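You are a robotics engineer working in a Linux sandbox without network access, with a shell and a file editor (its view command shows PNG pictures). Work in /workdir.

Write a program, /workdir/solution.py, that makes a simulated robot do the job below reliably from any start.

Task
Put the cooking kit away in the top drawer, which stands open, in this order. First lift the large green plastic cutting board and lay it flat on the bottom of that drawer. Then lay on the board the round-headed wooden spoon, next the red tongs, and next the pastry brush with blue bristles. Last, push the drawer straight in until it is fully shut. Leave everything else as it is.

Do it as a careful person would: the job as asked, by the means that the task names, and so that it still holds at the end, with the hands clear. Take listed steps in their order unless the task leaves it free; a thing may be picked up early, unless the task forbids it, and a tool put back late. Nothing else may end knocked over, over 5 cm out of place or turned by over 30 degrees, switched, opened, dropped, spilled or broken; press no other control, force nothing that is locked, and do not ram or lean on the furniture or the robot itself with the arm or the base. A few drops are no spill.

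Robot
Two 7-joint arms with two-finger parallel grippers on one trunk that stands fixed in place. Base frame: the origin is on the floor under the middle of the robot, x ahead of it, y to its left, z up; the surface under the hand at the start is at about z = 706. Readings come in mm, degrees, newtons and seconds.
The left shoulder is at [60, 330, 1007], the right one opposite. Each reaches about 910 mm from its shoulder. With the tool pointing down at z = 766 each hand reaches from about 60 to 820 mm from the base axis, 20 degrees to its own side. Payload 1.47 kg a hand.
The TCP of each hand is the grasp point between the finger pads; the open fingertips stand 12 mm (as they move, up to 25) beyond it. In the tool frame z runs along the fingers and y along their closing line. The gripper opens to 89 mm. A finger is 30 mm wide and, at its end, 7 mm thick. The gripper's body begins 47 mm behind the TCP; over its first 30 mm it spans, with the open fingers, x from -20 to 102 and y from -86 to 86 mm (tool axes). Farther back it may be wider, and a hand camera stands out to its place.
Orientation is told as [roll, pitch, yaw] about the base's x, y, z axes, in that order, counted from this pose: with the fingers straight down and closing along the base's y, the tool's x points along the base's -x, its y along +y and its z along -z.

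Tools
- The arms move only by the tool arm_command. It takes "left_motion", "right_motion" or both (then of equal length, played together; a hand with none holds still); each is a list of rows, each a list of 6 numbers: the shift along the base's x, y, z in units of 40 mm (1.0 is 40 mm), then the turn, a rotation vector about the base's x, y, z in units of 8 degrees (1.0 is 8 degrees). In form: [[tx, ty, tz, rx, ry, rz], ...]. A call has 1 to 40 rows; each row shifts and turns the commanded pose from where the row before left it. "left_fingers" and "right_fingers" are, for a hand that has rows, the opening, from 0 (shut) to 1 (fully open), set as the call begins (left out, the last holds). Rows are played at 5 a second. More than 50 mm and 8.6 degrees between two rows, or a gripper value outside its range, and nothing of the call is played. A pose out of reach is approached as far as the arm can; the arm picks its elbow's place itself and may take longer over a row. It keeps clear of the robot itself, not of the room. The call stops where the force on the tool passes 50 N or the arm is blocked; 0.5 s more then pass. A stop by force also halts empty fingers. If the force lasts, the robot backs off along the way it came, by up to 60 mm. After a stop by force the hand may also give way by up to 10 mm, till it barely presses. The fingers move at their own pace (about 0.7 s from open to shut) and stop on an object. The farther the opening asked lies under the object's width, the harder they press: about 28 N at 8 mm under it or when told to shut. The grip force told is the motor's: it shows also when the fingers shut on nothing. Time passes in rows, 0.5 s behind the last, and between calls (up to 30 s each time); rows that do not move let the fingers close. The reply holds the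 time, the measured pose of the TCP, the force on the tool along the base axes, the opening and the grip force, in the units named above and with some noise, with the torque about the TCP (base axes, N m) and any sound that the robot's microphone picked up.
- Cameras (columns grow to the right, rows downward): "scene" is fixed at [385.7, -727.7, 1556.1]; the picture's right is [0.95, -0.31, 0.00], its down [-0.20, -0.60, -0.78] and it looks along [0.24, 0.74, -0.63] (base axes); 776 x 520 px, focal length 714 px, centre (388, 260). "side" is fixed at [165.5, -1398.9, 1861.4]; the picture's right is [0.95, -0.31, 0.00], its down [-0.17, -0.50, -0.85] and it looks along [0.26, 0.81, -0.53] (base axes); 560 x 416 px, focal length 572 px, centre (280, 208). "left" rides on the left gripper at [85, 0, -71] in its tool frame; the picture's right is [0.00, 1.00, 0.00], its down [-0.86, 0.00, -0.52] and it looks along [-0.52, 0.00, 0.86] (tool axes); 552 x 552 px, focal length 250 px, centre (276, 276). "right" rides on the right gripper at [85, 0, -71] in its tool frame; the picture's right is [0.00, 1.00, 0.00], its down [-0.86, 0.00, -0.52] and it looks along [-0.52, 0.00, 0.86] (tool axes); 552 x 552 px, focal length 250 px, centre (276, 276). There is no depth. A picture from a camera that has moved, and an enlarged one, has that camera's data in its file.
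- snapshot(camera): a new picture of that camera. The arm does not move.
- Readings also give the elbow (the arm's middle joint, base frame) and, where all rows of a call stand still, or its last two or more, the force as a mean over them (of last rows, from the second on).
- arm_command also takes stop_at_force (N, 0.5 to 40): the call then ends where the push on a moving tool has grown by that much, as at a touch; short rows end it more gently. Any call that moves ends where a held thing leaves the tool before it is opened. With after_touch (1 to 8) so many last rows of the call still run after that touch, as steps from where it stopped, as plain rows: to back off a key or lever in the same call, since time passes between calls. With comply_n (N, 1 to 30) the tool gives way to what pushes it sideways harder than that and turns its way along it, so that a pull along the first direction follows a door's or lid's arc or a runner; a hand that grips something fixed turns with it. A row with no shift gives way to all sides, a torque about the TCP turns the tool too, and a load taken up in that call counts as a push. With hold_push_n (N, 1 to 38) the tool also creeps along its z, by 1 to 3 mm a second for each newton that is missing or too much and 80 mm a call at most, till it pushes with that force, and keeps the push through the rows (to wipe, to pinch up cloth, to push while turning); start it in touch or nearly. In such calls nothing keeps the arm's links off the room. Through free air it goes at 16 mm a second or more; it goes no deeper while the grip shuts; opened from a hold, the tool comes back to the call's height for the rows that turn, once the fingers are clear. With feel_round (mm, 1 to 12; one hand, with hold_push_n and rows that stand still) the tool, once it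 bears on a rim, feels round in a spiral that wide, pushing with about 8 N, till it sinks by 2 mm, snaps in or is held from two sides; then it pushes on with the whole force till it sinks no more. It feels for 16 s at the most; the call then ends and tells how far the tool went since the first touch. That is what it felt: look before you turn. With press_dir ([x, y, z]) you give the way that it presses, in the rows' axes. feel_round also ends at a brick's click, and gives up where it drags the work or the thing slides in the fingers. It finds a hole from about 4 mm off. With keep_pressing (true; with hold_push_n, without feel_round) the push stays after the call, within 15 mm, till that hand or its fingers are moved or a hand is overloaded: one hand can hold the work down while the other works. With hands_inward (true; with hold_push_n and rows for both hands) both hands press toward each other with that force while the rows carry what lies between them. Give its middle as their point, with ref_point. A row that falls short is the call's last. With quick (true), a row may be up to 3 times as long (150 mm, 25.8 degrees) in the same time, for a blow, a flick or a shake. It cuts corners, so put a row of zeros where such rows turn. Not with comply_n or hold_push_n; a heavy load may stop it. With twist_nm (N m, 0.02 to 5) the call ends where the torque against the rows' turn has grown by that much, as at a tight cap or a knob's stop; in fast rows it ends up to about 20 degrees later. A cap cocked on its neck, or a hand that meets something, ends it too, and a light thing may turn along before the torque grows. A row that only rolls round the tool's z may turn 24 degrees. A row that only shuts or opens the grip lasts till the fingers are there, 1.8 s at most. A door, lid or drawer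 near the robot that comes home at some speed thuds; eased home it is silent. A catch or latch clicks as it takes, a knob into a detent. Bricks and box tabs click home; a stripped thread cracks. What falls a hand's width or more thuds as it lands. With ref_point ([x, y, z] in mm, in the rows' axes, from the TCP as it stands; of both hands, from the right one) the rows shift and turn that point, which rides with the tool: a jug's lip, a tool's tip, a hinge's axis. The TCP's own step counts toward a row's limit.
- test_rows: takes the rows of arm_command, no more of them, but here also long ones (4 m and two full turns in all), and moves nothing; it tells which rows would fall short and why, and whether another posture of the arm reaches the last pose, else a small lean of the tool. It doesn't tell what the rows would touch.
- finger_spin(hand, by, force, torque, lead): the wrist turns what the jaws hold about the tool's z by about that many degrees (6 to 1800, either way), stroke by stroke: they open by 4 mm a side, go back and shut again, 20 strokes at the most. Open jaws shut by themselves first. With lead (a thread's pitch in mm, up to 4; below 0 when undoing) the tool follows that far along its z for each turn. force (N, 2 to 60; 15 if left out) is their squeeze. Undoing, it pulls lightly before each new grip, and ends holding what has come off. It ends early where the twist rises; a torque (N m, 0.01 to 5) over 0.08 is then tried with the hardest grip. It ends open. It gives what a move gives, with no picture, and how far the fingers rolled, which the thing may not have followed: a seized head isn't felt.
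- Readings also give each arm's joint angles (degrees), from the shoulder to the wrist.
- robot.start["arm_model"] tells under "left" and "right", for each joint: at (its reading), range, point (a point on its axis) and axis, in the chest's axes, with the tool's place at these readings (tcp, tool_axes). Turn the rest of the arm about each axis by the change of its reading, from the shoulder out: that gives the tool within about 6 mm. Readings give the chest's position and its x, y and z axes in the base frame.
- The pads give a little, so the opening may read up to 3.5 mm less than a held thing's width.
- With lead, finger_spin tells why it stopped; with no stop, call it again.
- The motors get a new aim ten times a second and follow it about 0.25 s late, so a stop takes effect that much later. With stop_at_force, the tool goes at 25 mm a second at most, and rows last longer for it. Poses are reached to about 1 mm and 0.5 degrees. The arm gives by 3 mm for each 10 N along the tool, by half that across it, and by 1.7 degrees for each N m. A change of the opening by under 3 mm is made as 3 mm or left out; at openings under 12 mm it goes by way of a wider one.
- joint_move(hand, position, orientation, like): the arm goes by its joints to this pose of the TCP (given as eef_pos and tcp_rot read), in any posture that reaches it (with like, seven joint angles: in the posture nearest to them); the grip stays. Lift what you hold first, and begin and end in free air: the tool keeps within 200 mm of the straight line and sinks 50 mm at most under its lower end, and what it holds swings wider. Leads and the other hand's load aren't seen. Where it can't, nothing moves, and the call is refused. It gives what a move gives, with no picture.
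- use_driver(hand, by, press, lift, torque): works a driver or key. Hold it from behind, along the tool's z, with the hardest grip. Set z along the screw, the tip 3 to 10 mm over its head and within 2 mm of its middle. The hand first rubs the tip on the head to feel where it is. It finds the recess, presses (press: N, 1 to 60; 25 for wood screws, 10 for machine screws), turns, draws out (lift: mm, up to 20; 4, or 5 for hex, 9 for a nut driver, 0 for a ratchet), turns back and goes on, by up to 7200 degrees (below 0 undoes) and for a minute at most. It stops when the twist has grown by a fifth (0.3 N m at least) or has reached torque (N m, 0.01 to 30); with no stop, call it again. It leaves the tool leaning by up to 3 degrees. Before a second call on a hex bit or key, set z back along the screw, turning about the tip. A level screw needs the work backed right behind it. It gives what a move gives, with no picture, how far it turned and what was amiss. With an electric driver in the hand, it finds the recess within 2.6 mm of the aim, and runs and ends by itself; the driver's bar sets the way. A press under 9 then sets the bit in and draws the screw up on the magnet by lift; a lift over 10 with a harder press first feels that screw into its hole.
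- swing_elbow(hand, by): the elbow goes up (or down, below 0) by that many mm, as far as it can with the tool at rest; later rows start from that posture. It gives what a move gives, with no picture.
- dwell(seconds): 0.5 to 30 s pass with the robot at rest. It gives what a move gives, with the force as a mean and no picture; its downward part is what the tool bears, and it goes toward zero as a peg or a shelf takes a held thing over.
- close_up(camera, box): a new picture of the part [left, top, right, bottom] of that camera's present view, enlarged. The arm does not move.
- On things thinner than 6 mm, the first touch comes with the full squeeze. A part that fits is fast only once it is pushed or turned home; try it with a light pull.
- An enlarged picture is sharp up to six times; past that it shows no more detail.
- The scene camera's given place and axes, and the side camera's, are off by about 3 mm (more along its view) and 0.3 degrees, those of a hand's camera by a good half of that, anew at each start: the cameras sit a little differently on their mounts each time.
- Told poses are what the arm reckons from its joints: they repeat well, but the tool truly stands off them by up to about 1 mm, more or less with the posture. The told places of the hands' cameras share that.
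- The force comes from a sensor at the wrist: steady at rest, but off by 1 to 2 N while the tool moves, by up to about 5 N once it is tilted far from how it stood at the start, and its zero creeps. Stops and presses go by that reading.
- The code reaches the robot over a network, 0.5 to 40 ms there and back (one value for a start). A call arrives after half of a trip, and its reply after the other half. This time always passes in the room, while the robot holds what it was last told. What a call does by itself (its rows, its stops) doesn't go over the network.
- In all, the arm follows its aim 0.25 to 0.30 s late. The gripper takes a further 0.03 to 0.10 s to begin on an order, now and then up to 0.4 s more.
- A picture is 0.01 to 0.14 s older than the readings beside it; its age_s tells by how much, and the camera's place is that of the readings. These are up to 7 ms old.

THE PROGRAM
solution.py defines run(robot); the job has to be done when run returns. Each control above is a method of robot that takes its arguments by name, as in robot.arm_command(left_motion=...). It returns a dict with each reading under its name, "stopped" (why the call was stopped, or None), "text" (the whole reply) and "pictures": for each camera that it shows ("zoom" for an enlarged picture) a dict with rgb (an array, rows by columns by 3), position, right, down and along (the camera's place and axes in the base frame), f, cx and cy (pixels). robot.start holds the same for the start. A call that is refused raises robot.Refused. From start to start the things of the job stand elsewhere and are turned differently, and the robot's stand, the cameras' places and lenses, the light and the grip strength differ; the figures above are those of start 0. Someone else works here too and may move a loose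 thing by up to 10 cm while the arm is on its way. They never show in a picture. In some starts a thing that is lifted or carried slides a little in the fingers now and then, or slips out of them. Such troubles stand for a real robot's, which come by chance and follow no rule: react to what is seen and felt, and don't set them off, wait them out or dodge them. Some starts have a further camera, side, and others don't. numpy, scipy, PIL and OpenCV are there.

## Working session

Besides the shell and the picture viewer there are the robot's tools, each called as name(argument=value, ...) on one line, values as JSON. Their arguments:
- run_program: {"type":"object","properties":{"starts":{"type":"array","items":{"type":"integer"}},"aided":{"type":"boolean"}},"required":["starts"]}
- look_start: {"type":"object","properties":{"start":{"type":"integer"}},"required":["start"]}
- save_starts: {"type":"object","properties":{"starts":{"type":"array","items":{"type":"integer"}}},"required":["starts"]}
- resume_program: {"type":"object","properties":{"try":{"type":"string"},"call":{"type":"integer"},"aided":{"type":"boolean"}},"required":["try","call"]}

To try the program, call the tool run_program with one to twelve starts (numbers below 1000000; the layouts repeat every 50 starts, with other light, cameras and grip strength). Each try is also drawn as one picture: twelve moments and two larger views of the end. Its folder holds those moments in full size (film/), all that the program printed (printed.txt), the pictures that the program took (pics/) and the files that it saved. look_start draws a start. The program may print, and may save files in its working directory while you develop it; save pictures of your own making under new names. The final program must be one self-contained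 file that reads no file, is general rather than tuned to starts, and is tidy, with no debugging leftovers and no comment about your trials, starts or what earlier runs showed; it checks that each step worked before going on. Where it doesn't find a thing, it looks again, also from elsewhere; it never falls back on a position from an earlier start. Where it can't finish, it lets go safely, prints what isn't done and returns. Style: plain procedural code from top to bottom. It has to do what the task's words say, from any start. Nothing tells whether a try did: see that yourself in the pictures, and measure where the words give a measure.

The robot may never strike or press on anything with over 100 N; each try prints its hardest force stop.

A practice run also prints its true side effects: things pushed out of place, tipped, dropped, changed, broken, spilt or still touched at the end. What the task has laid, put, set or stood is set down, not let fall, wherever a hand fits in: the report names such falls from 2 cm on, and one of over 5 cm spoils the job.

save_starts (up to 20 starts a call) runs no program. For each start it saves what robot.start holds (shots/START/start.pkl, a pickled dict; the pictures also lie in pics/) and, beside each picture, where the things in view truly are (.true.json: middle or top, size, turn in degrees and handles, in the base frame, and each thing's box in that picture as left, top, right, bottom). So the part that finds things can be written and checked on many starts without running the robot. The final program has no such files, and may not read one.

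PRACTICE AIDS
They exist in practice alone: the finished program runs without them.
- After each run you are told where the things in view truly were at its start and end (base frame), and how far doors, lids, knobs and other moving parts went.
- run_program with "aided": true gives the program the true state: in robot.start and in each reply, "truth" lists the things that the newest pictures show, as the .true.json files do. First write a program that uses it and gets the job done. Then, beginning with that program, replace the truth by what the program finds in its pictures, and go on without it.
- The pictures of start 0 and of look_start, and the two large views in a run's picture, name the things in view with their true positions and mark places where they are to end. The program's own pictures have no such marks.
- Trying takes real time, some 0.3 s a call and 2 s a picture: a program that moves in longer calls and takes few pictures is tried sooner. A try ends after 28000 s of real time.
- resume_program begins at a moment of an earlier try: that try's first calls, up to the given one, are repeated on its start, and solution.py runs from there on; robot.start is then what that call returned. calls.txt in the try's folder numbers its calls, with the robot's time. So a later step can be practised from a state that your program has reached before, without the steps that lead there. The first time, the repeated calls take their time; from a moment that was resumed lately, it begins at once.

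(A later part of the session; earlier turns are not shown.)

```bash
cd /workdir && cat mk && wc -l src/*.py dev/*.py && cat src/00_head.py src/10_see.py src/20_things.py
```

```text
#!/bin/bash
cd /workdir; cat src/*.py > dev/sol.py
if [ "$1" = final ]; then cp dev/sol.py solution.py; else cat dev/sol.py dev/shim.py $1 > solution.py; fi
python3 -c "import ast;ast.parse(open('/workdir/solution.py').read())"; wc -l solution.py
    79 src/00_head.py
   130 src/10_see.py
    95 src/20_things.py
   234 src/30_plan.py
   131 src/40_move.py
   160 src/50_steps.py
   153 src/60_utensils.py
    61 src/70_run.py
    26 dev/base.py
    28 dev/cam.py
    31 dev/col.py
    31 dev/dims.py
    37 dev/fake.py
    39 dev/kin0.py
     9 dev/lay.py
    16 dev/mont.py
    42 dev/shim.py
  1043 dev/sol.py
     9 dev/t.py
    17 dev/t_all.py
    22 dev/t_fit.py
    18 dev/t_plan.py
     7 dev/t_room.py
    13 dev/tr.py
    24 dev/wire.py
    15 dev/x1.py
  2470 total
"""Put the cutting board, spoon, tongs and brush away in the open drawer, and shut it.

Lengths are mm, angles degrees. All planning is done in the room frame: its origin is on the floor under
the counter's edge, on the drawer's centre line; u runs into the cabinet, v to the left and z up.
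"""
import functools
import itertools

import cv2
import numpy as np
from scipy.ndimage import map_coordinates
from scipy.optimize import minimize
from scipy.spatial.distance import cdist
from scipy.spatial.transform import Rotation

HANDS = ("left", "right")
UP = np.array([0.0, 0.0, 1.0])
FINGERS_DOWN = np.diag([-1.0, 1.0, -1.0])
FULL_OPEN = 88.8
CAMERA_AT, CAMERA_ALONG = np.array([85.0, 0.0, -71.0]), np.array([-0.52, 0.0, 0.86])
WRIST_BEHIND, WRIST_REACH, ELBOW_STRAIGHT = 247.0, 725.0, 26.0
EASY_SWIVEL = {"left": 0.0, "right": 0.0}
CLEAR_Z = 1060.0

# The furniture's sizes. The drawer's own are counted along u from the outer face of its front panel.
COUNTER_Z, COUNTER_UNDER_Z, COUNTER_END_V = 850.0, 820.0, 300.0
BOTTOM_Z, RIM_Z, PANEL_Z = 705.5, 786.0, 816.0
PANEL_THICK, INSIDE_FRONT, INSIDE_BACK = 18.0, 30.0, 536.0
INSIDE_HALF, OUTSIDE_HALF, PANEL_HALF = 253.0, 265.5, 297.0
HANDLE_OUT, SHUT_U = 50.0, 11.0

# Boxes (low corner, high corner) that the arms keep out of: the sink's rack, dishes and tap, the cups,
# the soap and the two walls.
KEEP_OUT = (((42, -2000, 0), (2000, -365, 862)), ((74, -2000, 0), (2000, -375, 958)),
            ((240, -2000, 0), (2000, -510, 1310)), ((212, -400, 0), (416, -266, 975)),
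            ((455, -48, 0), (2000, 48, 1030)), ((580, -2000, 0), (2000, 2000, 2000)),
            ((-2000, 815, 0), (2000, 2000, 2000)))

# The board, and the pile of cloths on a trivet that it rests on.
BOARD_LONG, BOARD_WIDE, BOARD_THICK = 380.0, 260.0, 11.0
PILE_HALF, PILE_Z = 95.0, 912.0
BOARD_OPEN, BOARD_BITE, BOARD_LET_GO = 30.0, 42.0, 58.0

UTENSILS = ("spoon", "tongs", "brush")
GRIP_RANGE = {"spoon": (-140, 40, 40), "tongs": (-100, 35, -25), "brush": (-85, 20, 10)}
SLOT = {"spoon": 52.0, "tongs": -26.0, "brush": -98.0}
WELL_SEEN, ATTEMPTS = 0.58, 6

# Hue and saturation of each colour, in the plane of log(red / green) and log(blue / green).
COLOURS = {"red": (-3.0, 0.8), "wood": (-58.0, 0.45), "green": (-133.0, 0.5), "blue": (114.0, 0.42)}

# Each thing's coloured parts as it lies, x toward its head: colour, z from and to, spine of (x, y, half width).
SHAPES = {
    "board": [("green", 1, 11, [(-190, 0, 120), (-180, 0, 130), (180, 0, 130), (190, 0, 120)])],
    "spoon": [("wood", 5, 9, [(-150, 0, 6), (66, 0, 6), (72, 0, 13), (86, 0, 20), (108, 0, 24), (130, 0, 21),
                              (143, 0, 13), (150, 0, 4)])],
    "tongs": [("red", low, 30 - low, [(x, side * y, half) for x, y, half in spine]) for side in (-1, 1)
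              for low, spine in ((8, [(-138, 3, 3), (-112, 4, 4)]), (8, [(-100, 7, 3), (42, 23.5, 3)]),
                                 (6, [(84, 28, 2.5), (138, 33, 2.5)]))],
    "brush": [("wood", 4, 7, [(-103, 0, 5), (-95, 0, 9), (-30, 0, 8.5), (41, 0, 12.5)]),
              ("blue", 5, 10, [(41, 0, 18), (100, 0, 18)])],
}


def turn(axis, angle):
    return Rotation.from_euler(axis, angle, degrees=True).as_matrix()


def heading(angle):
    return np.array([np.cos(np.radians(angle)), np.sin(np.radians(angle)), 0.0])


def bearing(vectors):
    return np.degrees(np.arctan2(vectors[..., 1], vectors[..., 0]))


def wrap(angle, period=360.0):
    return (angle + period / 2) % period - period / 2


# ---------------------------------------------------------------- pictures

def in_frame(picture, origin, axes):
    """The picture with its camera's place told in another frame."""
    moved = dict(picture, position=(np.array(picture["position"], float) - origin) @ axes)
    for key in ("right", "down", "along"):
        moved[key] = np.array(picture[key], float) @ axes
    return moved


def camera_matrix(picture):
    """Maps an offset from the camera to homogeneous array indices (column, row)."""
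    along = np.asarray(picture["along"])
    return np.array([picture["f"] * np.asarray(picture["right"]) + (picture["cx"] - 0.5) * along,
                     picture["f"] * np.asarray(picture["down"]) + (picture["cy"] - 0.5) * along, along])


def project(picture, points):
    seen = (points - picture["position"]) @ camera_matrix(picture).T
    return seen[..., :2] / np.maximum(seen[..., 2:], 1e-3)


def sample(picture, layer, points):
    """A layer of the picture at these points of the room; NaN where the picture doesn't show them."""
    pixel = project(picture, points)
    return map_coordinates(layer, [pixel[..., 1], pixel[..., 0]], order=1, cval=np.nan)


def plan_view(picture, layer, corner, row_step, column_step, shape):
    """A layer of the picture laid onto a plane's grid; NaN where the picture doesn't show it."""
    mapping = camera_matrix(picture) @ np.column_stack([column_step, row_step, corner - picture["position"]])
    view = cv2.warpPerspective(layer, mapping, shape[::-1], flags=cv2.INTER_LINEAR | cv2.WARP_INVERSE_MAP,
                               borderValue=np.nan)
    rows, columns = np.ogrid[:shape[0], :shape[1]]
    view[mapping[2, 0] * columns + mapping[2, 1] * rows + mapping[2, 2] < 20] = np.nan
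    return view


def brightness(picture):
    grey = cv2.cvtColor(np.ascontiguousarray(picture["rgb"]), cv2.COLOR_RGB2GRAY).astype(np.float32)
    return np.log(cv2.GaussianBlur(grey, (0, 0), 0.7) + 25)


# ---------------------------------------------------------------- finding the drawer

def drawer_edges(length):
    """The drawer's upper edges as (start, end, normal), with this much of its box in view."""
    edges = [((u, -PANEL_HALF, PANEL_Z), (u, PANEL_HALF, PANEL_Z), (1, 0, 0)) for u in (0, PANEL_THICK)]
    edges.append(((INSIDE_FRONT, -INSIDE_HALF, RIM_Z), (INSIDE_FRONT, INSIDE_HALF, RIM_Z), (1, 0, 0)))
    for side in (-1, 1):
        edges.append(((0, side * PANEL_HALF, PANEL_Z), (PANEL_THICK, side * PANEL_HALF, PANEL_Z), (0, 1, 0)))
        for v in (INSIDE_HALF, OUTSIDE_HALF):
            edges.append(((INSIDE_FRONT, side * v, RIM_Z), (length, side * v, RIM_Z), (0, 1, 0)))
    return np.array(edges, float)


def edge_points(edges, spacing):
    counts = [int(np.linalg.norm(end - start) / spacing) + 2 for start, end, _ in edges]
    points = np.vstack([np.linspace(start, end, n) for (start, end, _), n in zip(edges, counts)])
    return points, np.repeat(edges[:, 2], counts, axis=0)


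def edge_strength(pictures, greys, points, normals, reach):
    """How plainly, from 0 to 1, the pictures show a step in brightness across these points."""
    total = 0.0
    for picture, grey in zip(pictures, greys):
        step = sample(picture, grey, points + reach * normals) - sample(picture, grey, points - reach * normals)
        total = total + np.tanh(np.abs(np.nan_to_num(step)) / 0.2).mean(axis=-1)
    return total / len(pictures)


def drawer_guesses(pictures, greys, count):
    """The likeliest places (x, y, yaw) of the front panel's middle, from a sweep over the floor ahead."""
    cell, size = 5.0, 320
    guesses = []
    for yaw in np.arange(-80.0, 81.0, 1.5):
        axes = turn("z", yaw)
        corner = np.array([400.0, 0.0, 0.0]) - axes @ np.array([1.0, 1.0, 0.0]) * cell * size / 2
        steps = {}
        for z in (RIM_Z, PANEL_Z):
            views = [plan_view(p, g, corner + z * UP, axes[:, 0] * cell, axes[:, 1] * cell, (size, size))
                     for p, g in zip(pictures, greys)]
            slopes = np.tanh(np.abs(np.nan_to_num(np.gradient(np.array(views), axis=(1, 2)))) / 0.1)
            steps[z] = (slopes[0] - slopes[1]).sum(axis=0)
        score = np.zeros((size, size), np.float32)
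        for start, end, normal in drawer_edges(350.0):
            extent = np.maximum(np.round((end - start)[:2] / cell), 1).astype(int)
            sums = cv2.boxFilter(steps[start[2]], -1, (int(extent[1]), int(extent[0])), normalize=False)
            shift = np.round((start + end)[:2] / 2 / cell).astype(int)
            score += (normal[0] - normal[1]) * np.roll(sums, -shift, axis=(0, 1))
        row, column = np.unravel_index(score.argmax(), score.shape)
        guesses.append((score.max(), *(corner + axes @ np.array([row, column, 0]) * cell)[:2], yaw))
    return [guess[1:] for guess in sorted(guesses, reverse=True)[:count]]


def climb(score, start, steps):
    """The nearest maximum of score, and its value."""
    start = np.array(start, float)
    simplex = np.vstack([start, start + np.diag(steps)])
    best = minimize(lambda x: -score(x), start, method="Nelder-Mead",
                    options={"initial_simplex": simplex, "xatol": 0.05, "fatol": 1e-4, "maxfev": 250})
    return best.x, -best.fun


def find_room(pictures):
    """The room frame's origin and yaw and the front panel's u, or None if the drawer isn't plain to see."""
    greys = [brightness(picture) for picture in pictures]
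    points, normals = edge_points(drawer_edges(350.0), 8.0)

    def fit(place, reach=2.5):
        axes = turn("z", place[2])
        return edge_strength(pictures, greys, points @ axes.T + [place[0], place[1], 0], normals @ axes.T, reach)

    fits = [climb(lambda x: fit(x, 4.0), guess, [5, 5, 1]) for guess in drawer_guesses(pictures, greys, 4)]
    rough = max(fits, key=lambda f: f[1])[0]
    shifted = [rough + shift * heading(rough[2]) for shift in np.arange(-24.0, 25.0, 6.0)]
    place, strength = max((climb(fit, guess, [2, 2, 0.3]) for guess in shifted), key=lambda f: f[1])
    aside = np.mean([fit(place + [*shift, 0]) for shift in itertools.product((-37, 37), repeat=2)])
    axes, panel = turn("z", place[2]), np.array([place[0], place[1], 0.0])

    outs = np.arange(300.0, 520.0)
    edges = np.array([((0, -INSIDE_HALF, z), (0, COUNTER_END_V, z), (1, 0, 0)) for z in (COUNTER_Z, COUNTER_UNDER_Z)])
    line, across = edge_points(edges, 8.0)
    lines = (line + outs[:, None, None] * np.array([1.0, 0, 0])) @ axes.T + panel
    counter = edge_strength(pictures, greys, lines, across @ axes.T, 2.5)
    if strength < aside + 0.12 or counter.max() < np.median(counter) + 0.15:
        return None
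    out = outs[counter.argmax()]
    return panel + out * axes[:, 0], place[2], -out


# ---------------------------------------------------------------- finding the board and the utensils

def colour_layers(picture, on_hand):
    """For each colour, how much each pixel is of it (0 to 1); NaN where a hand hides its camera's view."""
    rgb = cv2.GaussianBlur(picture["rgb"].astype(np.float32), (0, 0), 0.6)
    logs = np.log(rgb + 12)
    tint = logs[..., 0] - logs[..., 1] + 1j * (logs[..., 2] - logs[..., 1])
    light = np.where(rgb.max(axis=2) < 252, rgb.min(axis=2), 0)
    white = tint[light >= np.percentile(light, 80)]
    tint -= np.median(white.real) + 1j * np.median(white.imag)
    below = ((np.arange(len(rgb)) - picture["cy"]) / picture["f"])[:, None]
    hidden = on_hand & ((below > 0.72) | ((below > 0) & (rgb.max(axis=2) < 50)))
    layers = {}
    for colour, (hue, saturation) in COLOURS.items():
        off_hue = wrap(np.angle(tint, deg=True) - hue)
        layer = np.clip(2.5 * np.abs(tint) / saturation - 0.75, 0, 1) * np.exp(-(off_hue / 35) ** 4)
        layers[colour] = np.where(hidden, np.nan, layer).astype(np.float32)
    return layers


@functools.cache
def stencil(name):
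    """For each colour of a thing, points in its own frame just inside (weight +) and outside (-) its outline."""
    parts = {}
    for colour, low, high, spine in SHAPES[name]:
        x, y, half = np.array(spine, float).T
        corners = np.concatenate([x + 1j * (y - half), (x + 1j * (y + half))[::-1]])
        for start, end in zip(corners, np.roll(corners, -1)):
            count = int(abs(end - start) / 6) + 1
            outward = -1j * (end - start) / abs(end - start)
            for share, z, (out, weight) in itertools.product((np.arange(count) + 0.5) / count, (low, high),
                                                             ((-2, 1.0), (-max(0.6 * half.min(), 2), 1.0), (4, -1.0))):
                point = start + share * (end - start) + out * outward
                parts.setdefault(colour, []).append((point.real, point.imag, z, weight * abs(end - start) / count))
    total = sum(point[3] for points in parts.values() for point in points if point[3] > 0)
    return {colour: (np.array(points)[:, :3], np.array(points)[:, 3] / total) for colour, points in parts.items()}


def placed(points, place):
    """Points of a thing's own frame, for the thing lying at place = (u, v, z, yaw)."""
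    return points @ turn("z", place[3]).T + place[:3]


def agreement(pictures, parts, place):
    """How well the pictures bear out a thing at this place; near cameras count for more."""
    trust = np.array([np.linalg.norm(picture["position"] - place[:3]) ** -2 for picture in pictures])
    scores = [sum(np.nansum((sample(picture, picture["layers"][colour], placed(points, place)) - 0.3 * (weights > 0))
                            * weights) for colour, (points, weights) in parts.items()) for picture in pictures]
    return trust @ scores / trust.sum()


def share_seen(pictures, parts, place):
    """The share of a thing at this place that at least one picture shows in its right colour."""
    share = 0.0
    for colour, (points, weights) in parts.items():
        seen = np.nan_to_num([sample(p, p["layers"][colour], placed(points, place)) for p in pictures])
        share += seen.max(axis=0) @ np.maximum(weights, 0)
    return share


def sweep(pictures, parts, z, low, high, count):
    """The likeliest places of a thing lying at height z with its middle between low and high (u, v)."""
    cell, margin = 4.0, 60
    corner = np.array([*low, z + np.mean([points[:, 2].mean() for points, _ in parts.values()])])
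    corner[:2] -= margin * cell
    shape = tuple(int(n) + 2 * margin for n in np.subtract(high, low) / cell)
    views = {}
    for colour in parts:
        plans = [plan_view(p, p["layers"][colour], corner, [cell, 0, 0], [0, cell, 0], shape) for p in pictures]
        views[colour] = cv2.GaussianBlur(np.nan_to_num(np.array(plans) - 0.3).sum(axis=0), (0, 0), 0.8)
    peaks = []
    for yaw in np.arange(-180.0, 180.0, 4.0):
        score = 0.0
        for colour, (points, weights) in parts.items():
            kernel = np.zeros((2 * margin + 1,) * 2, np.float32)
            np.add.at(kernel, tuple(np.round(placed(points, [0, 0, 0, yaw])[:, :2].T / cell).astype(int) + margin), weights)
            score = score + cv2.matchTemplate(views[colour], kernel, cv2.TM_CCORR)
        row, column = np.unravel_index(score.argmax(), score.shape)
        peaks.append((score.max(), low[0] + row * cell, low[1] + column * cell, z, yaw))
    tops = [peak for i, peak in enumerate(peaks) if peak[0] >= max(peaks[i - 1][0], peaks[(i + 1) % len(peaks)][0])]
    return [np.array(peak[1:]) for peak in sorted(tops, reverse=True)[:count]]


def fit_thing(pictures, name, supports):
    """The place (u, v, z of its underside, yaw) of a thing on one of the supports, and the share of it seen."""
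    parts = stencil(name)
    fits = []
    for z, low, high in supports:
        for guess in sweep(pictures, parts, z, low, high, 3):
            best, score = climb(lambda x: agreement(pictures, parts, np.insert(x, 2, z)), guess[[0, 1, 3]], [4, 4, 2])
            fits.append((score, np.insert(best, 2, z)))
    place = max(fits, key=lambda fit: fit[0])[1]
    return place, share_seen(pictures, parts, place)
```

```bash
cd /workdir && cat src/30_plan.py src/40_move.py
```

```text
# ---------------------------------------------------------------- poses of the tool

def pose_at(position, axes):
    pose = np.eye(4)
    pose[:3, :3], pose[:3, 3] = axes, position
    return pose


def shifted(pose, by):
    return pose_at(pose[:3, 3] + by, pose[:3, :3])


def frame_of(place):
    return pose_at(place[:3], turn("z", place[3]))


def leaning(yaw, tilt, roll=0.0):
    """Tool axes with the fingers tilted from straight down toward yaw, and the camera ahead of and above them."""
    return turn("z", yaw) @ turn("x", roll) @ turn("y", -tilt) @ turn("z", 180) @ FINGERS_DOWN


def spin_between(start, end):
    return Rotation.from_matrix(end[..., :3, :3] @ np.swapaxes(start[..., :3, :3], -1, -2)).as_rotvec()


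def between(start, end, share):
    pose = start + share * (end - start)
    pose[..., :3, :3] = Rotation.from_rotvec(share * spin_between(start, end)).as_matrix() @ start[..., :3, :3]
    return pose


def gap_between(start, end):
    """The distance and the angle between poses."""
    return (np.linalg.norm(end[..., :3, 3] - start[..., :3, 3], axis=-1),
            np.degrees(np.linalg.norm(spin_between(start, end), axis=-1)))


def carried(poses, points):
    """Points of the tool's frame in the room, for each pose."""
    return points @ np.swapaxes(poses[..., :3, :3], -1, -2) + poses[..., None, :3, 3]


def tip_reach(opening):
    """How far the fingertips stand beyond the TCP."""
    return np.sqrt(55.0 ** 2 - (opening / 2 - 8.9) ** 2) - 30


# ---------------------------------------------------------------- the arms

def arm_in_room(start, hand, origin, axes):
    model = start["arm_model"][hand]
    chest_axes = np.array(start["chest axes"]) @ axes
    chest = (np.array(start["chest position"]) - origin) @ axes
    joint_axes = np.array(model["axis"]) @ chest_axes
    points = np.array(model["point"]) @ chest_axes + chest
    tool = Rotation.from_matrix((np.array(model["tool_axes"]) @ chest_axes).T).as_matrix()
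    return {"at": np.array(model["at"]), "range": np.array(model["range"]), "points": points, "shoulder": points[0],
            "axes": joint_axes / np.linalg.norm(joint_axes, axis=1, keepdims=True), "ahead": chest_axes[0],
            "tool": pose_at(np.array(model["tcp"]) @ chest_axes + chest, tool)}


def arm_at(arm, angles):
    """For each row of joint angles: a point on each joint's axis, those axes, and the tool's pose."""
    moved = np.tile(np.eye(4), (len(angles), 1, 1))
    points, axes = np.empty((2, len(angles), 7, 3))
    for joint, (point, axis) in enumerate(zip(arm["points"], arm["axes"])):
        points[:, joint] = moved[:, :3, :3] @ point + moved[:, :3, 3]
        axes[:, joint] = moved[:, :3, :3] @ axis
        step = Rotation.from_rotvec(np.outer(angles[:, joint] - arm["at"][joint], axis), degrees=True).as_matrix()
        moved[:, :3, :3] = moved[:, :3, :3] @ step
        moved[:, :3, 3] = points[:, joint] - moved[:, :3, :3] @ point
    return points, axes, moved @ arm["tool"]


def settle(arm, angles, targets, rounds):
    """Joint angles that bring the tool to the targets with the least change, as the arm's own control does."""
    for _ in range(rounds):
        points, axes, tools = arm_at(arm, angles)
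        miss = np.hstack([(targets - tools)[:, :3, 3] / 400, spin_between(tools, targets)])
        rates = np.concatenate([np.cross(axes, tools[:, None, :3, 3] - points) / 400, axes], axis=2)
        step = (rates @ np.linalg.solve(np.swapaxes(rates, 1, 2) @ rates + 3e-4 * np.eye(6), miss[..., None]))[..., 0]
        angles = angles + np.degrees(step) / np.maximum(np.abs(step).max(axis=1, keepdims=True) / 0.5, 1)
    return angles


def postures(arm, targets):
    """For each target, a few different sets of joint angles that may reach it."""
    kinds = np.array([(-swivel, 15, swivel, 95, *wrist, 0) for swivel in (-40, 0, 40)
                      for wrist in ((-75, 50), (75, 50), (0, -35))], float)
    targets = np.repeat(targets, len(kinds), axis=0)
    angles = np.resize(kinds, (len(targets), 7))
    wrists = targets[:, :3, 3] - WRIST_BEHIND * targets[:, :3, 2] - arm["shoulder"]
    mirror = arm["axes"][0, 2]
    angles[:, 0] += mirror * wrap(bearing(wrists) - bearing(arm["ahead"]))
    rest = np.swapaxes(arm_at(arm, angles)[2][:, :3, :3], 1, 2) @ targets[:, :3, :3]
    angles[:, 6] = mirror * np.degrees(np.arctan2(rest[:, 1, 0] - rest[:, 0, 1], rest[:, 0, 0] + rest[:, 1, 1]))
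    angles = wrap(settle(arm, angles, targets, 14))
    return angles.reshape(-1, len(kinds), 7)


@functools.cache
def hand_balls(opening):
    """Balls (x, y, z, radius) in the tool's frame that fill the gripper; the first twelve are its fingers."""
    tip = tip_reach(opening)
    finger = [(x, 3.5, tip - back, 5) for x in (-10, 10) for back in (5, 19)] + [(0, 6, tip - 36, 11), (0, 18, tip - 54, 13)]
    balls = [(x, side * (opening / 2 + y), z, r) for x, y, z, r in finger + [(0, 30, tip - 72, 13)] for side in (-1, 1)]
    balls += [(0, side * 25, z, 30) for side in (-1, 1) for z in (-80, -120)]
    return np.array(balls + [(0, 0, -170, 46), (0, 0, -210, 46), (0, 0, -250, 50), (-35, 0, -105, 24),
                             (-35, 0, -135, 24), (90, 0, -85, 28), (55, 0, -125, 22)])


def link_balls(points):
    """Balls that fill the arm from above its shoulder to its wrist."""
    elbow, wrist = points[:, 3], points[:, 5]
    centres = [(points[:, 0] + points[:, 2]) / 2, points[:, 2], elbow, (2 * elbow + wrist) / 3, (elbow + 2 * wrist) / 3,
               wrist, points[:, 6]]
    return np.stack(centres, axis=1), np.array([62, 62, 62, 58, 52, 55, 52])


def box_clearance(points, boxes):
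    """Each point's distance from the nearest of the boxes (low corner, high corner); below 0 inside one."""
    nearest = np.full(points.shape[:-1], np.inf)
    coordinates = np.ascontiguousarray(np.moveaxis(points, -1, 0))
    for low, high in boxes:
        outside = [np.maximum(a - c, c - b) for c, a, b in zip(coordinates, low, high)]
        distance = np.sqrt(sum(np.maximum(o, 0) ** 2 for o in outside)) + np.minimum(np.maximum.reduce(outside), 0)
        nearest = np.minimum(nearest, distance)
    return nearest


def ball_clearance(points, balls):
    return (cdist(points.reshape(-1, 3), balls[:, :3]) - balls[:, 3]).min(axis=1).reshape(points.shape[:-1])


# ---------------------------------------------------------------- planning

def counter_boxes(job):
    """The counter, the walls and whatever stands on the counter, with a margin round all but its top."""
    boxes = [((-6, -2000, COUNTER_UNDER_Z - 6), (2000, COUNTER_END_V, COUNTER_Z - 1)),
             ((SHUT_U - 6, -2000, 0), (2000, -PANEL_HALF, COUNTER_UNDER_Z))] + list(KEEP_OUT)
    if "pile" in job:
        u, v = job["pile"]
        boxes.append(((u - PILE_HALF - 3, v - PILE_HALF - 3, 0 + COUNTER_Z), (u + PILE_HALF + 3, v + PILE_HALF + 3, PILE_Z)))
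    return boxes


def drawer_boxes(job):
    """The open drawer, with a margin round all but its bottom."""
    u, margin = job["panel"], 6
    boxes = [((u - margin, -PANEL_HALF - margin, 0), (u + PANEL_THICK + margin, PANEL_HALF + margin, PANEL_Z + margin)),
             ((u - HANDLE_OUT, -OUTSIDE_HALF, 0), (u + INSIDE_FRONT + margin, OUTSIDE_HALF, RIM_Z + margin)),
             ((u, -OUTSIDE_HALF, 0), (u + INSIDE_BACK, OUTSIDE_HALF, BOTTOM_Z - 1))]
    for low, high in ((-OUTSIDE_HALF, -INSIDE_HALF), (INSIDE_HALF, OUTSIDE_HALF)):
        boxes.append(((u, low - margin, 0), (u + INSIDE_BACK, high + margin, RIM_Z + margin)))
    return boxes


def body_balls(job, hand):
    """The columns that the arms stand on, and the other arm as it is now."""
    balls = [(*arm["shoulder"][:2], z, 75) for arm in job["arms"].values() for z in range(760, 1050, 70)]
    other = HANDS[hand == "left"]
    points, _, tools = arm_at(job["arms"][other], joint_angles(job, other)[None])
    centres, radii = link_balls(points)
    gripper = hand_balls(FULL_OPEN)
    return np.vstack([balls, np.column_stack([centres[0], radii + 30]),
                      np.column_stack([carried(tools[0], gripper[:, :3]), gripper[:, 3] + 30])])


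def strain(job, hand, angles, targets, grippers, boxes, body):
    """What it costs to hold these postures; infinite where one misses its target, a joint's range or free space."""
    arm = job["arms"][hand]
    points, _, tools = arm_at(arm, angles)
    distance, angle = gap_between(tools, targets)
    spare = np.minimum(angles - arm["range"][:, 0], arm["range"][:, 1] - angles)
    spare[:, 3] = np.minimum(spare[:, 3], angles[:, 3] - ELBOW_STRAIGHT)
    links, link_radii = link_balls(points)
    centres = np.concatenate([links, carried(tools, grippers[..., :3])], axis=1)
    radii = np.hstack([np.tile(link_radii, (len(angles), 1)), grippers[..., 3]])
    room = box_clearance(centres, boxes) - radii
    arm_room = np.minimum(room[:, :7].min(axis=1), (ball_clearance(centres, body) - radii)[:, 4:].min(axis=1))
    allowed = (distance < 2) & (angle < 1) & (spare.min(axis=1) > 8) & (room.min(axis=1) > 0) & (arm_room > 0)
    cost = (np.maximum(30 - spare, 0) ** 2).sum(axis=1) / 30 + np.maximum(50 - arm_room, 0) / 2
    return np.where(allowed, cost, np.inf)


def follow(job, hand, options, boxes):
    """Those of one hand's options whose course the arm can follow, each with its best posture to begin in."""
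    arm, body = job["arms"][hand], body_balls(job, hand)
    courses = np.array([option["course"] for option in options])
    if "posture" in options[0]:
        begin = settle(arm, np.array([option["posture"] for option in options]), courses[:, 0], 3)[:, None]
    else:
        begin = postures(arm, courses[:, 0])
    owner = np.repeat(np.arange(len(options)), begin.shape[1])
    begin = begin.reshape(-1, 7)
    grippers = np.array([[hand_balls(w) for w in np.broadcast_to(o["opening"], courses.shape[1])] for o in options])
    alive, angles = np.arange(len(begin)), begin
    worst = strain(job, hand, angles, courses[owner, 0], grippers[owner, 0], boxes, body)
    for leg in range(courses.shape[1] - 1):
        distance, angle = gap_between(courses[:, leg], courses[:, leg + 1])
        for share in np.linspace(0, 1, int(max(distance.max() / 30, angle.max() / 10)) + 2)[1:]:
            alive, angles, worst = (values[np.isfinite(worst)] for values in (alive, angles, worst))
            if not len(alive):
                return []
            targets = between(courses[owner[alive], leg], courses[owner[alive], leg + 1], share)
            before, angles = angles, settle(arm, angles, targets, 3)
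            haste = np.maximum(np.abs(angles - before).max(axis=1) - 14, 0)
            gripper = grippers[owner[alive], leg + 1]
            worst = np.maximum(worst, haste + strain(job, hand, angles, targets, gripper, boxes, body))
    worst = worst + np.abs(begin[alive, 2] - EASY_SWIVEL[hand]) / 30
    best = {owner[row]: (cost, row) for cost, row in sorted(zip(worst, alive), reverse=True) if np.isfinite(cost)}
    return [dict(options[i], posture=begin[row], total=options[i]["cost"] + cost) for i, (cost, row) in best.items()]


def within_reach(job, option):
    poses = np.array(option["course"])
    wrists = poses[:, :3, 3] - WRIST_BEHIND * poses[:, :3, 2]
    return np.linalg.norm(wrists - job["arms"][option["hand"]]["shoulder"], axis=1).max() < WRIST_REACH


def workable(job, options, boxes, wanted=1):
    """Options that can be followed, best first. Each is a hand, a course of poses, the jaws' opening and a cost."""
    options = sorted((option for option in options if within_reach(job, option)), key=lambda option: option["cost"])
    found = []
    for first in range(0, len(options), 80):
        if len(found) >= wanted and found[wanted - 1]["total"] < options[first]["cost"] + 10:
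            break
        for hand in HANDS:
            own = [option for option in options[first:first + 80] if option["hand"] == hand]
            found += follow(job, hand, own, boxes) if own else []
        found.sort(key=lambda option: option["total"])
    return found


# ---------------------------------------------------------------- moving and looking

class Setback(Exception):
    """A step went otherwise than planned and has to be begun again."""


def set_room(job, origin, yaw):
    job["origin"], job["axes"] = origin, turn("z", yaw)
    job["arms"] = {hand: arm_in_room(job["robot"].start, hand, origin, job["axes"]) for hand in HANDS}


def joint_angles(job, hand):
    return np.array(job["reading"][f"{hand}_joint angles"], float)


def jaw_width(job, hand):
    return job["reading"][f"{hand}_gripper_width"]


def tool_pose(job, hand):
    position = np.array(job["reading"][f"{hand}_eef_pos"]) - job["origin"]
    axes = turn("xyz", job["reading"][f"{hand}_tcp_rot"]) @ FINGERS_DOWN
    return pose_at(position @ job["axes"], job["axes"].T @ axes)


def move(job, hand, poses, opening=None, pace=40.0, touch=None):
    """Goes straight from pose to pose, pace mm a row. Tells whether a push of touch newtons ended it."""
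    rows = []
    for start, end in zip([tool_pose(job, hand)] + poses, poses):
        distance, angle = gap_between(start, end)
        count = int(max(distance / pace, angle / np.clip(pace / 5, 2, 7))) + 1
        shift, spin = job["axes"] @ (end - start)[:3, 3], job["axes"] @ np.degrees(spin_between(start, end))
        rows += [[*(shift / count / 40).tolist(), *(spin / count / 8).tolist()]] * count
    extras = {} if opening is None else {f"{hand}_fingers": min(opening / FULL_OPEN, 1.0)}
    if touch:
        extras["stop_at_force"] = touch
    for first in range(0, len(rows), 40):
        job["reading"] = job["robot"].arm_command(**{f"{hand}_motion": rows[first:first + 40]}, **extras)
        stopped = job["reading"]["stopped"]
        if stopped and touch and "as was asked" in stopped:
            return True
        if stopped:
            raise Setback(stopped)
    distance, angle = gap_between(tool_pose(job, hand), poses[-1])
    if distance > 12 or angle > 6:
        raise Setback(f"the {hand} hand fell short of its aim")
    return False


def set_jaws(job, hand, opening):
    """Opens or shuts the jaws with the arm at rest, and tells their width."""
    job["reading"] = job["robot"].arm_command(**{f"{hand}_motion": [[0.0] * 6] * 4,
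                                                 f"{hand}_fingers": min(opening / FULL_OPEN, 1.0)})
    return jaw_width(job, hand)


def aloft(job, hand, pose):
    """The pose raised clear of everything in the room, and drawn in toward the shoulder where it is far out."""
    out = (pose[:3, 3] - job["arms"][hand]["shoulder"]) * [1, 1, 0]
    inward = np.clip(np.linalg.norm(out) - 560, 0, 130) * out / np.linalg.norm(out)
    return shifted(pose, max(CLEAR_Z - pose[2, 3], 0) * UP - inward)


def rise(job, hand):
    pose = tool_pose(job, hand)
    if pose[2, 3] < CLEAR_Z - 10:
        high = aloft(job, hand, pose)
        clear = shifted(pose, max(COUNTER_Z + 90 - pose[2, 3], 30) * UP + 0.1 * (high - pose)[:3, 3] * [1, 1, 0])
        move(job, hand, [clear, high])


def travel(job, plan):
    """Brings the plan's hand, through free air, to the first pose of its course in the planned posture."""
    hand, pose = plan["hand"], plan["course"][0]
    rise(job, hand)
    angles = Rotation.from_matrix(job["axes"] @ pose[:3, :3] @ FINGERS_DOWN).as_euler("xyz", degrees=True)
    job["reading"] = job["robot"].joint_move(hand=hand, position=(job["axes"] @ pose[:3, 3] + job["origin"]).tolist(),
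                                             orientation=angles.tolist(), like=plan["posture"].tolist())
    if job["reading"]["stopped"]:
        raise Setback(job["reading"]["stopped"])


def park(job, hand):
    """Holds the hand high up before its own shoulder, with its camera over the room ahead."""
    arm, side = job["arms"][hand], 1 if hand == "left" else -1
    yaw = bearing(arm["ahead"])
    pose = pose_at(arm["shoulder"] + turn("z", yaw) @ [270, side * 60, 230], leaning(yaw - side * 10, 35))
    if gap_between(tool_pose(job, hand), pose)[0] > 20:
        start = settle(arm, np.array([[-10.0, -55, -8, 125, 8, 78, -25]]), pose[None], 14)[0]
        travel(job, {"hand": hand, "course": [pose], "posture": start})
    if jaw_width(job, hand) < FULL_OPEN - 5:
        set_jaws(job, hand, FULL_OPEN)


def take_turn(job, plan):
    """Clears the other hand away and brings the plan's hand to the first pose of its course."""
    park(job, HANDS[plan["hand"] == "left"])
    travel(job, plan)


def prepared(job, camera, picture):
    return dict(in_frame(picture, job["origin"], job["axes"]), layers=colour_layers(picture, camera in HANDS))


def look(job, cameras):
    return [prepared(job, camera, job["robot"].snapshot(camera=camera)["pictures"][camera]) for camera in cameras]


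def surroundings(job):
    return counter_boxes(job) + drawer_boxes(job)


def look_at(job, target):
    """Takes a hand's camera over a point of the room, and gives its picture and the scene camera's."""
    options = []
    for hand, tilt, aside, back in itertools.product(HANDS, (15, 30, 45, 60), (0, -25, 25), (0, 100)):
        out = target - job["arms"][hand]["shoulder"]
        axes = leaning(bearing(out) + aside, tilt)
        along = axes @ CAMERA_ALONG
        camera = target - along * (CLEAR_Z + 105 - target[2]) / -along[2] - back * heading(bearing(out))
        options.append({"hand": hand, "course": [pose_at(camera - axes @ CAMERA_AT, axes)], "opening": FULL_OPEN,
                        "cost": abs(tilt - 35) / 2 + abs(aside) / 5 + back / 8 + np.linalg.norm(out) / 50})
    plans = workable(job, options, surroundings(job))
    if not plans:
        return look(job, job["fixed cameras"])
    take_turn(job, plans[0])
    if jaw_width(job, plans[0]["hand"]) < FULL_OPEN - 5:
        set_jaws(job, plans[0]["hand"], FULL_OPEN)
    return look(job, [plans[0]["hand"], "scene"])
```

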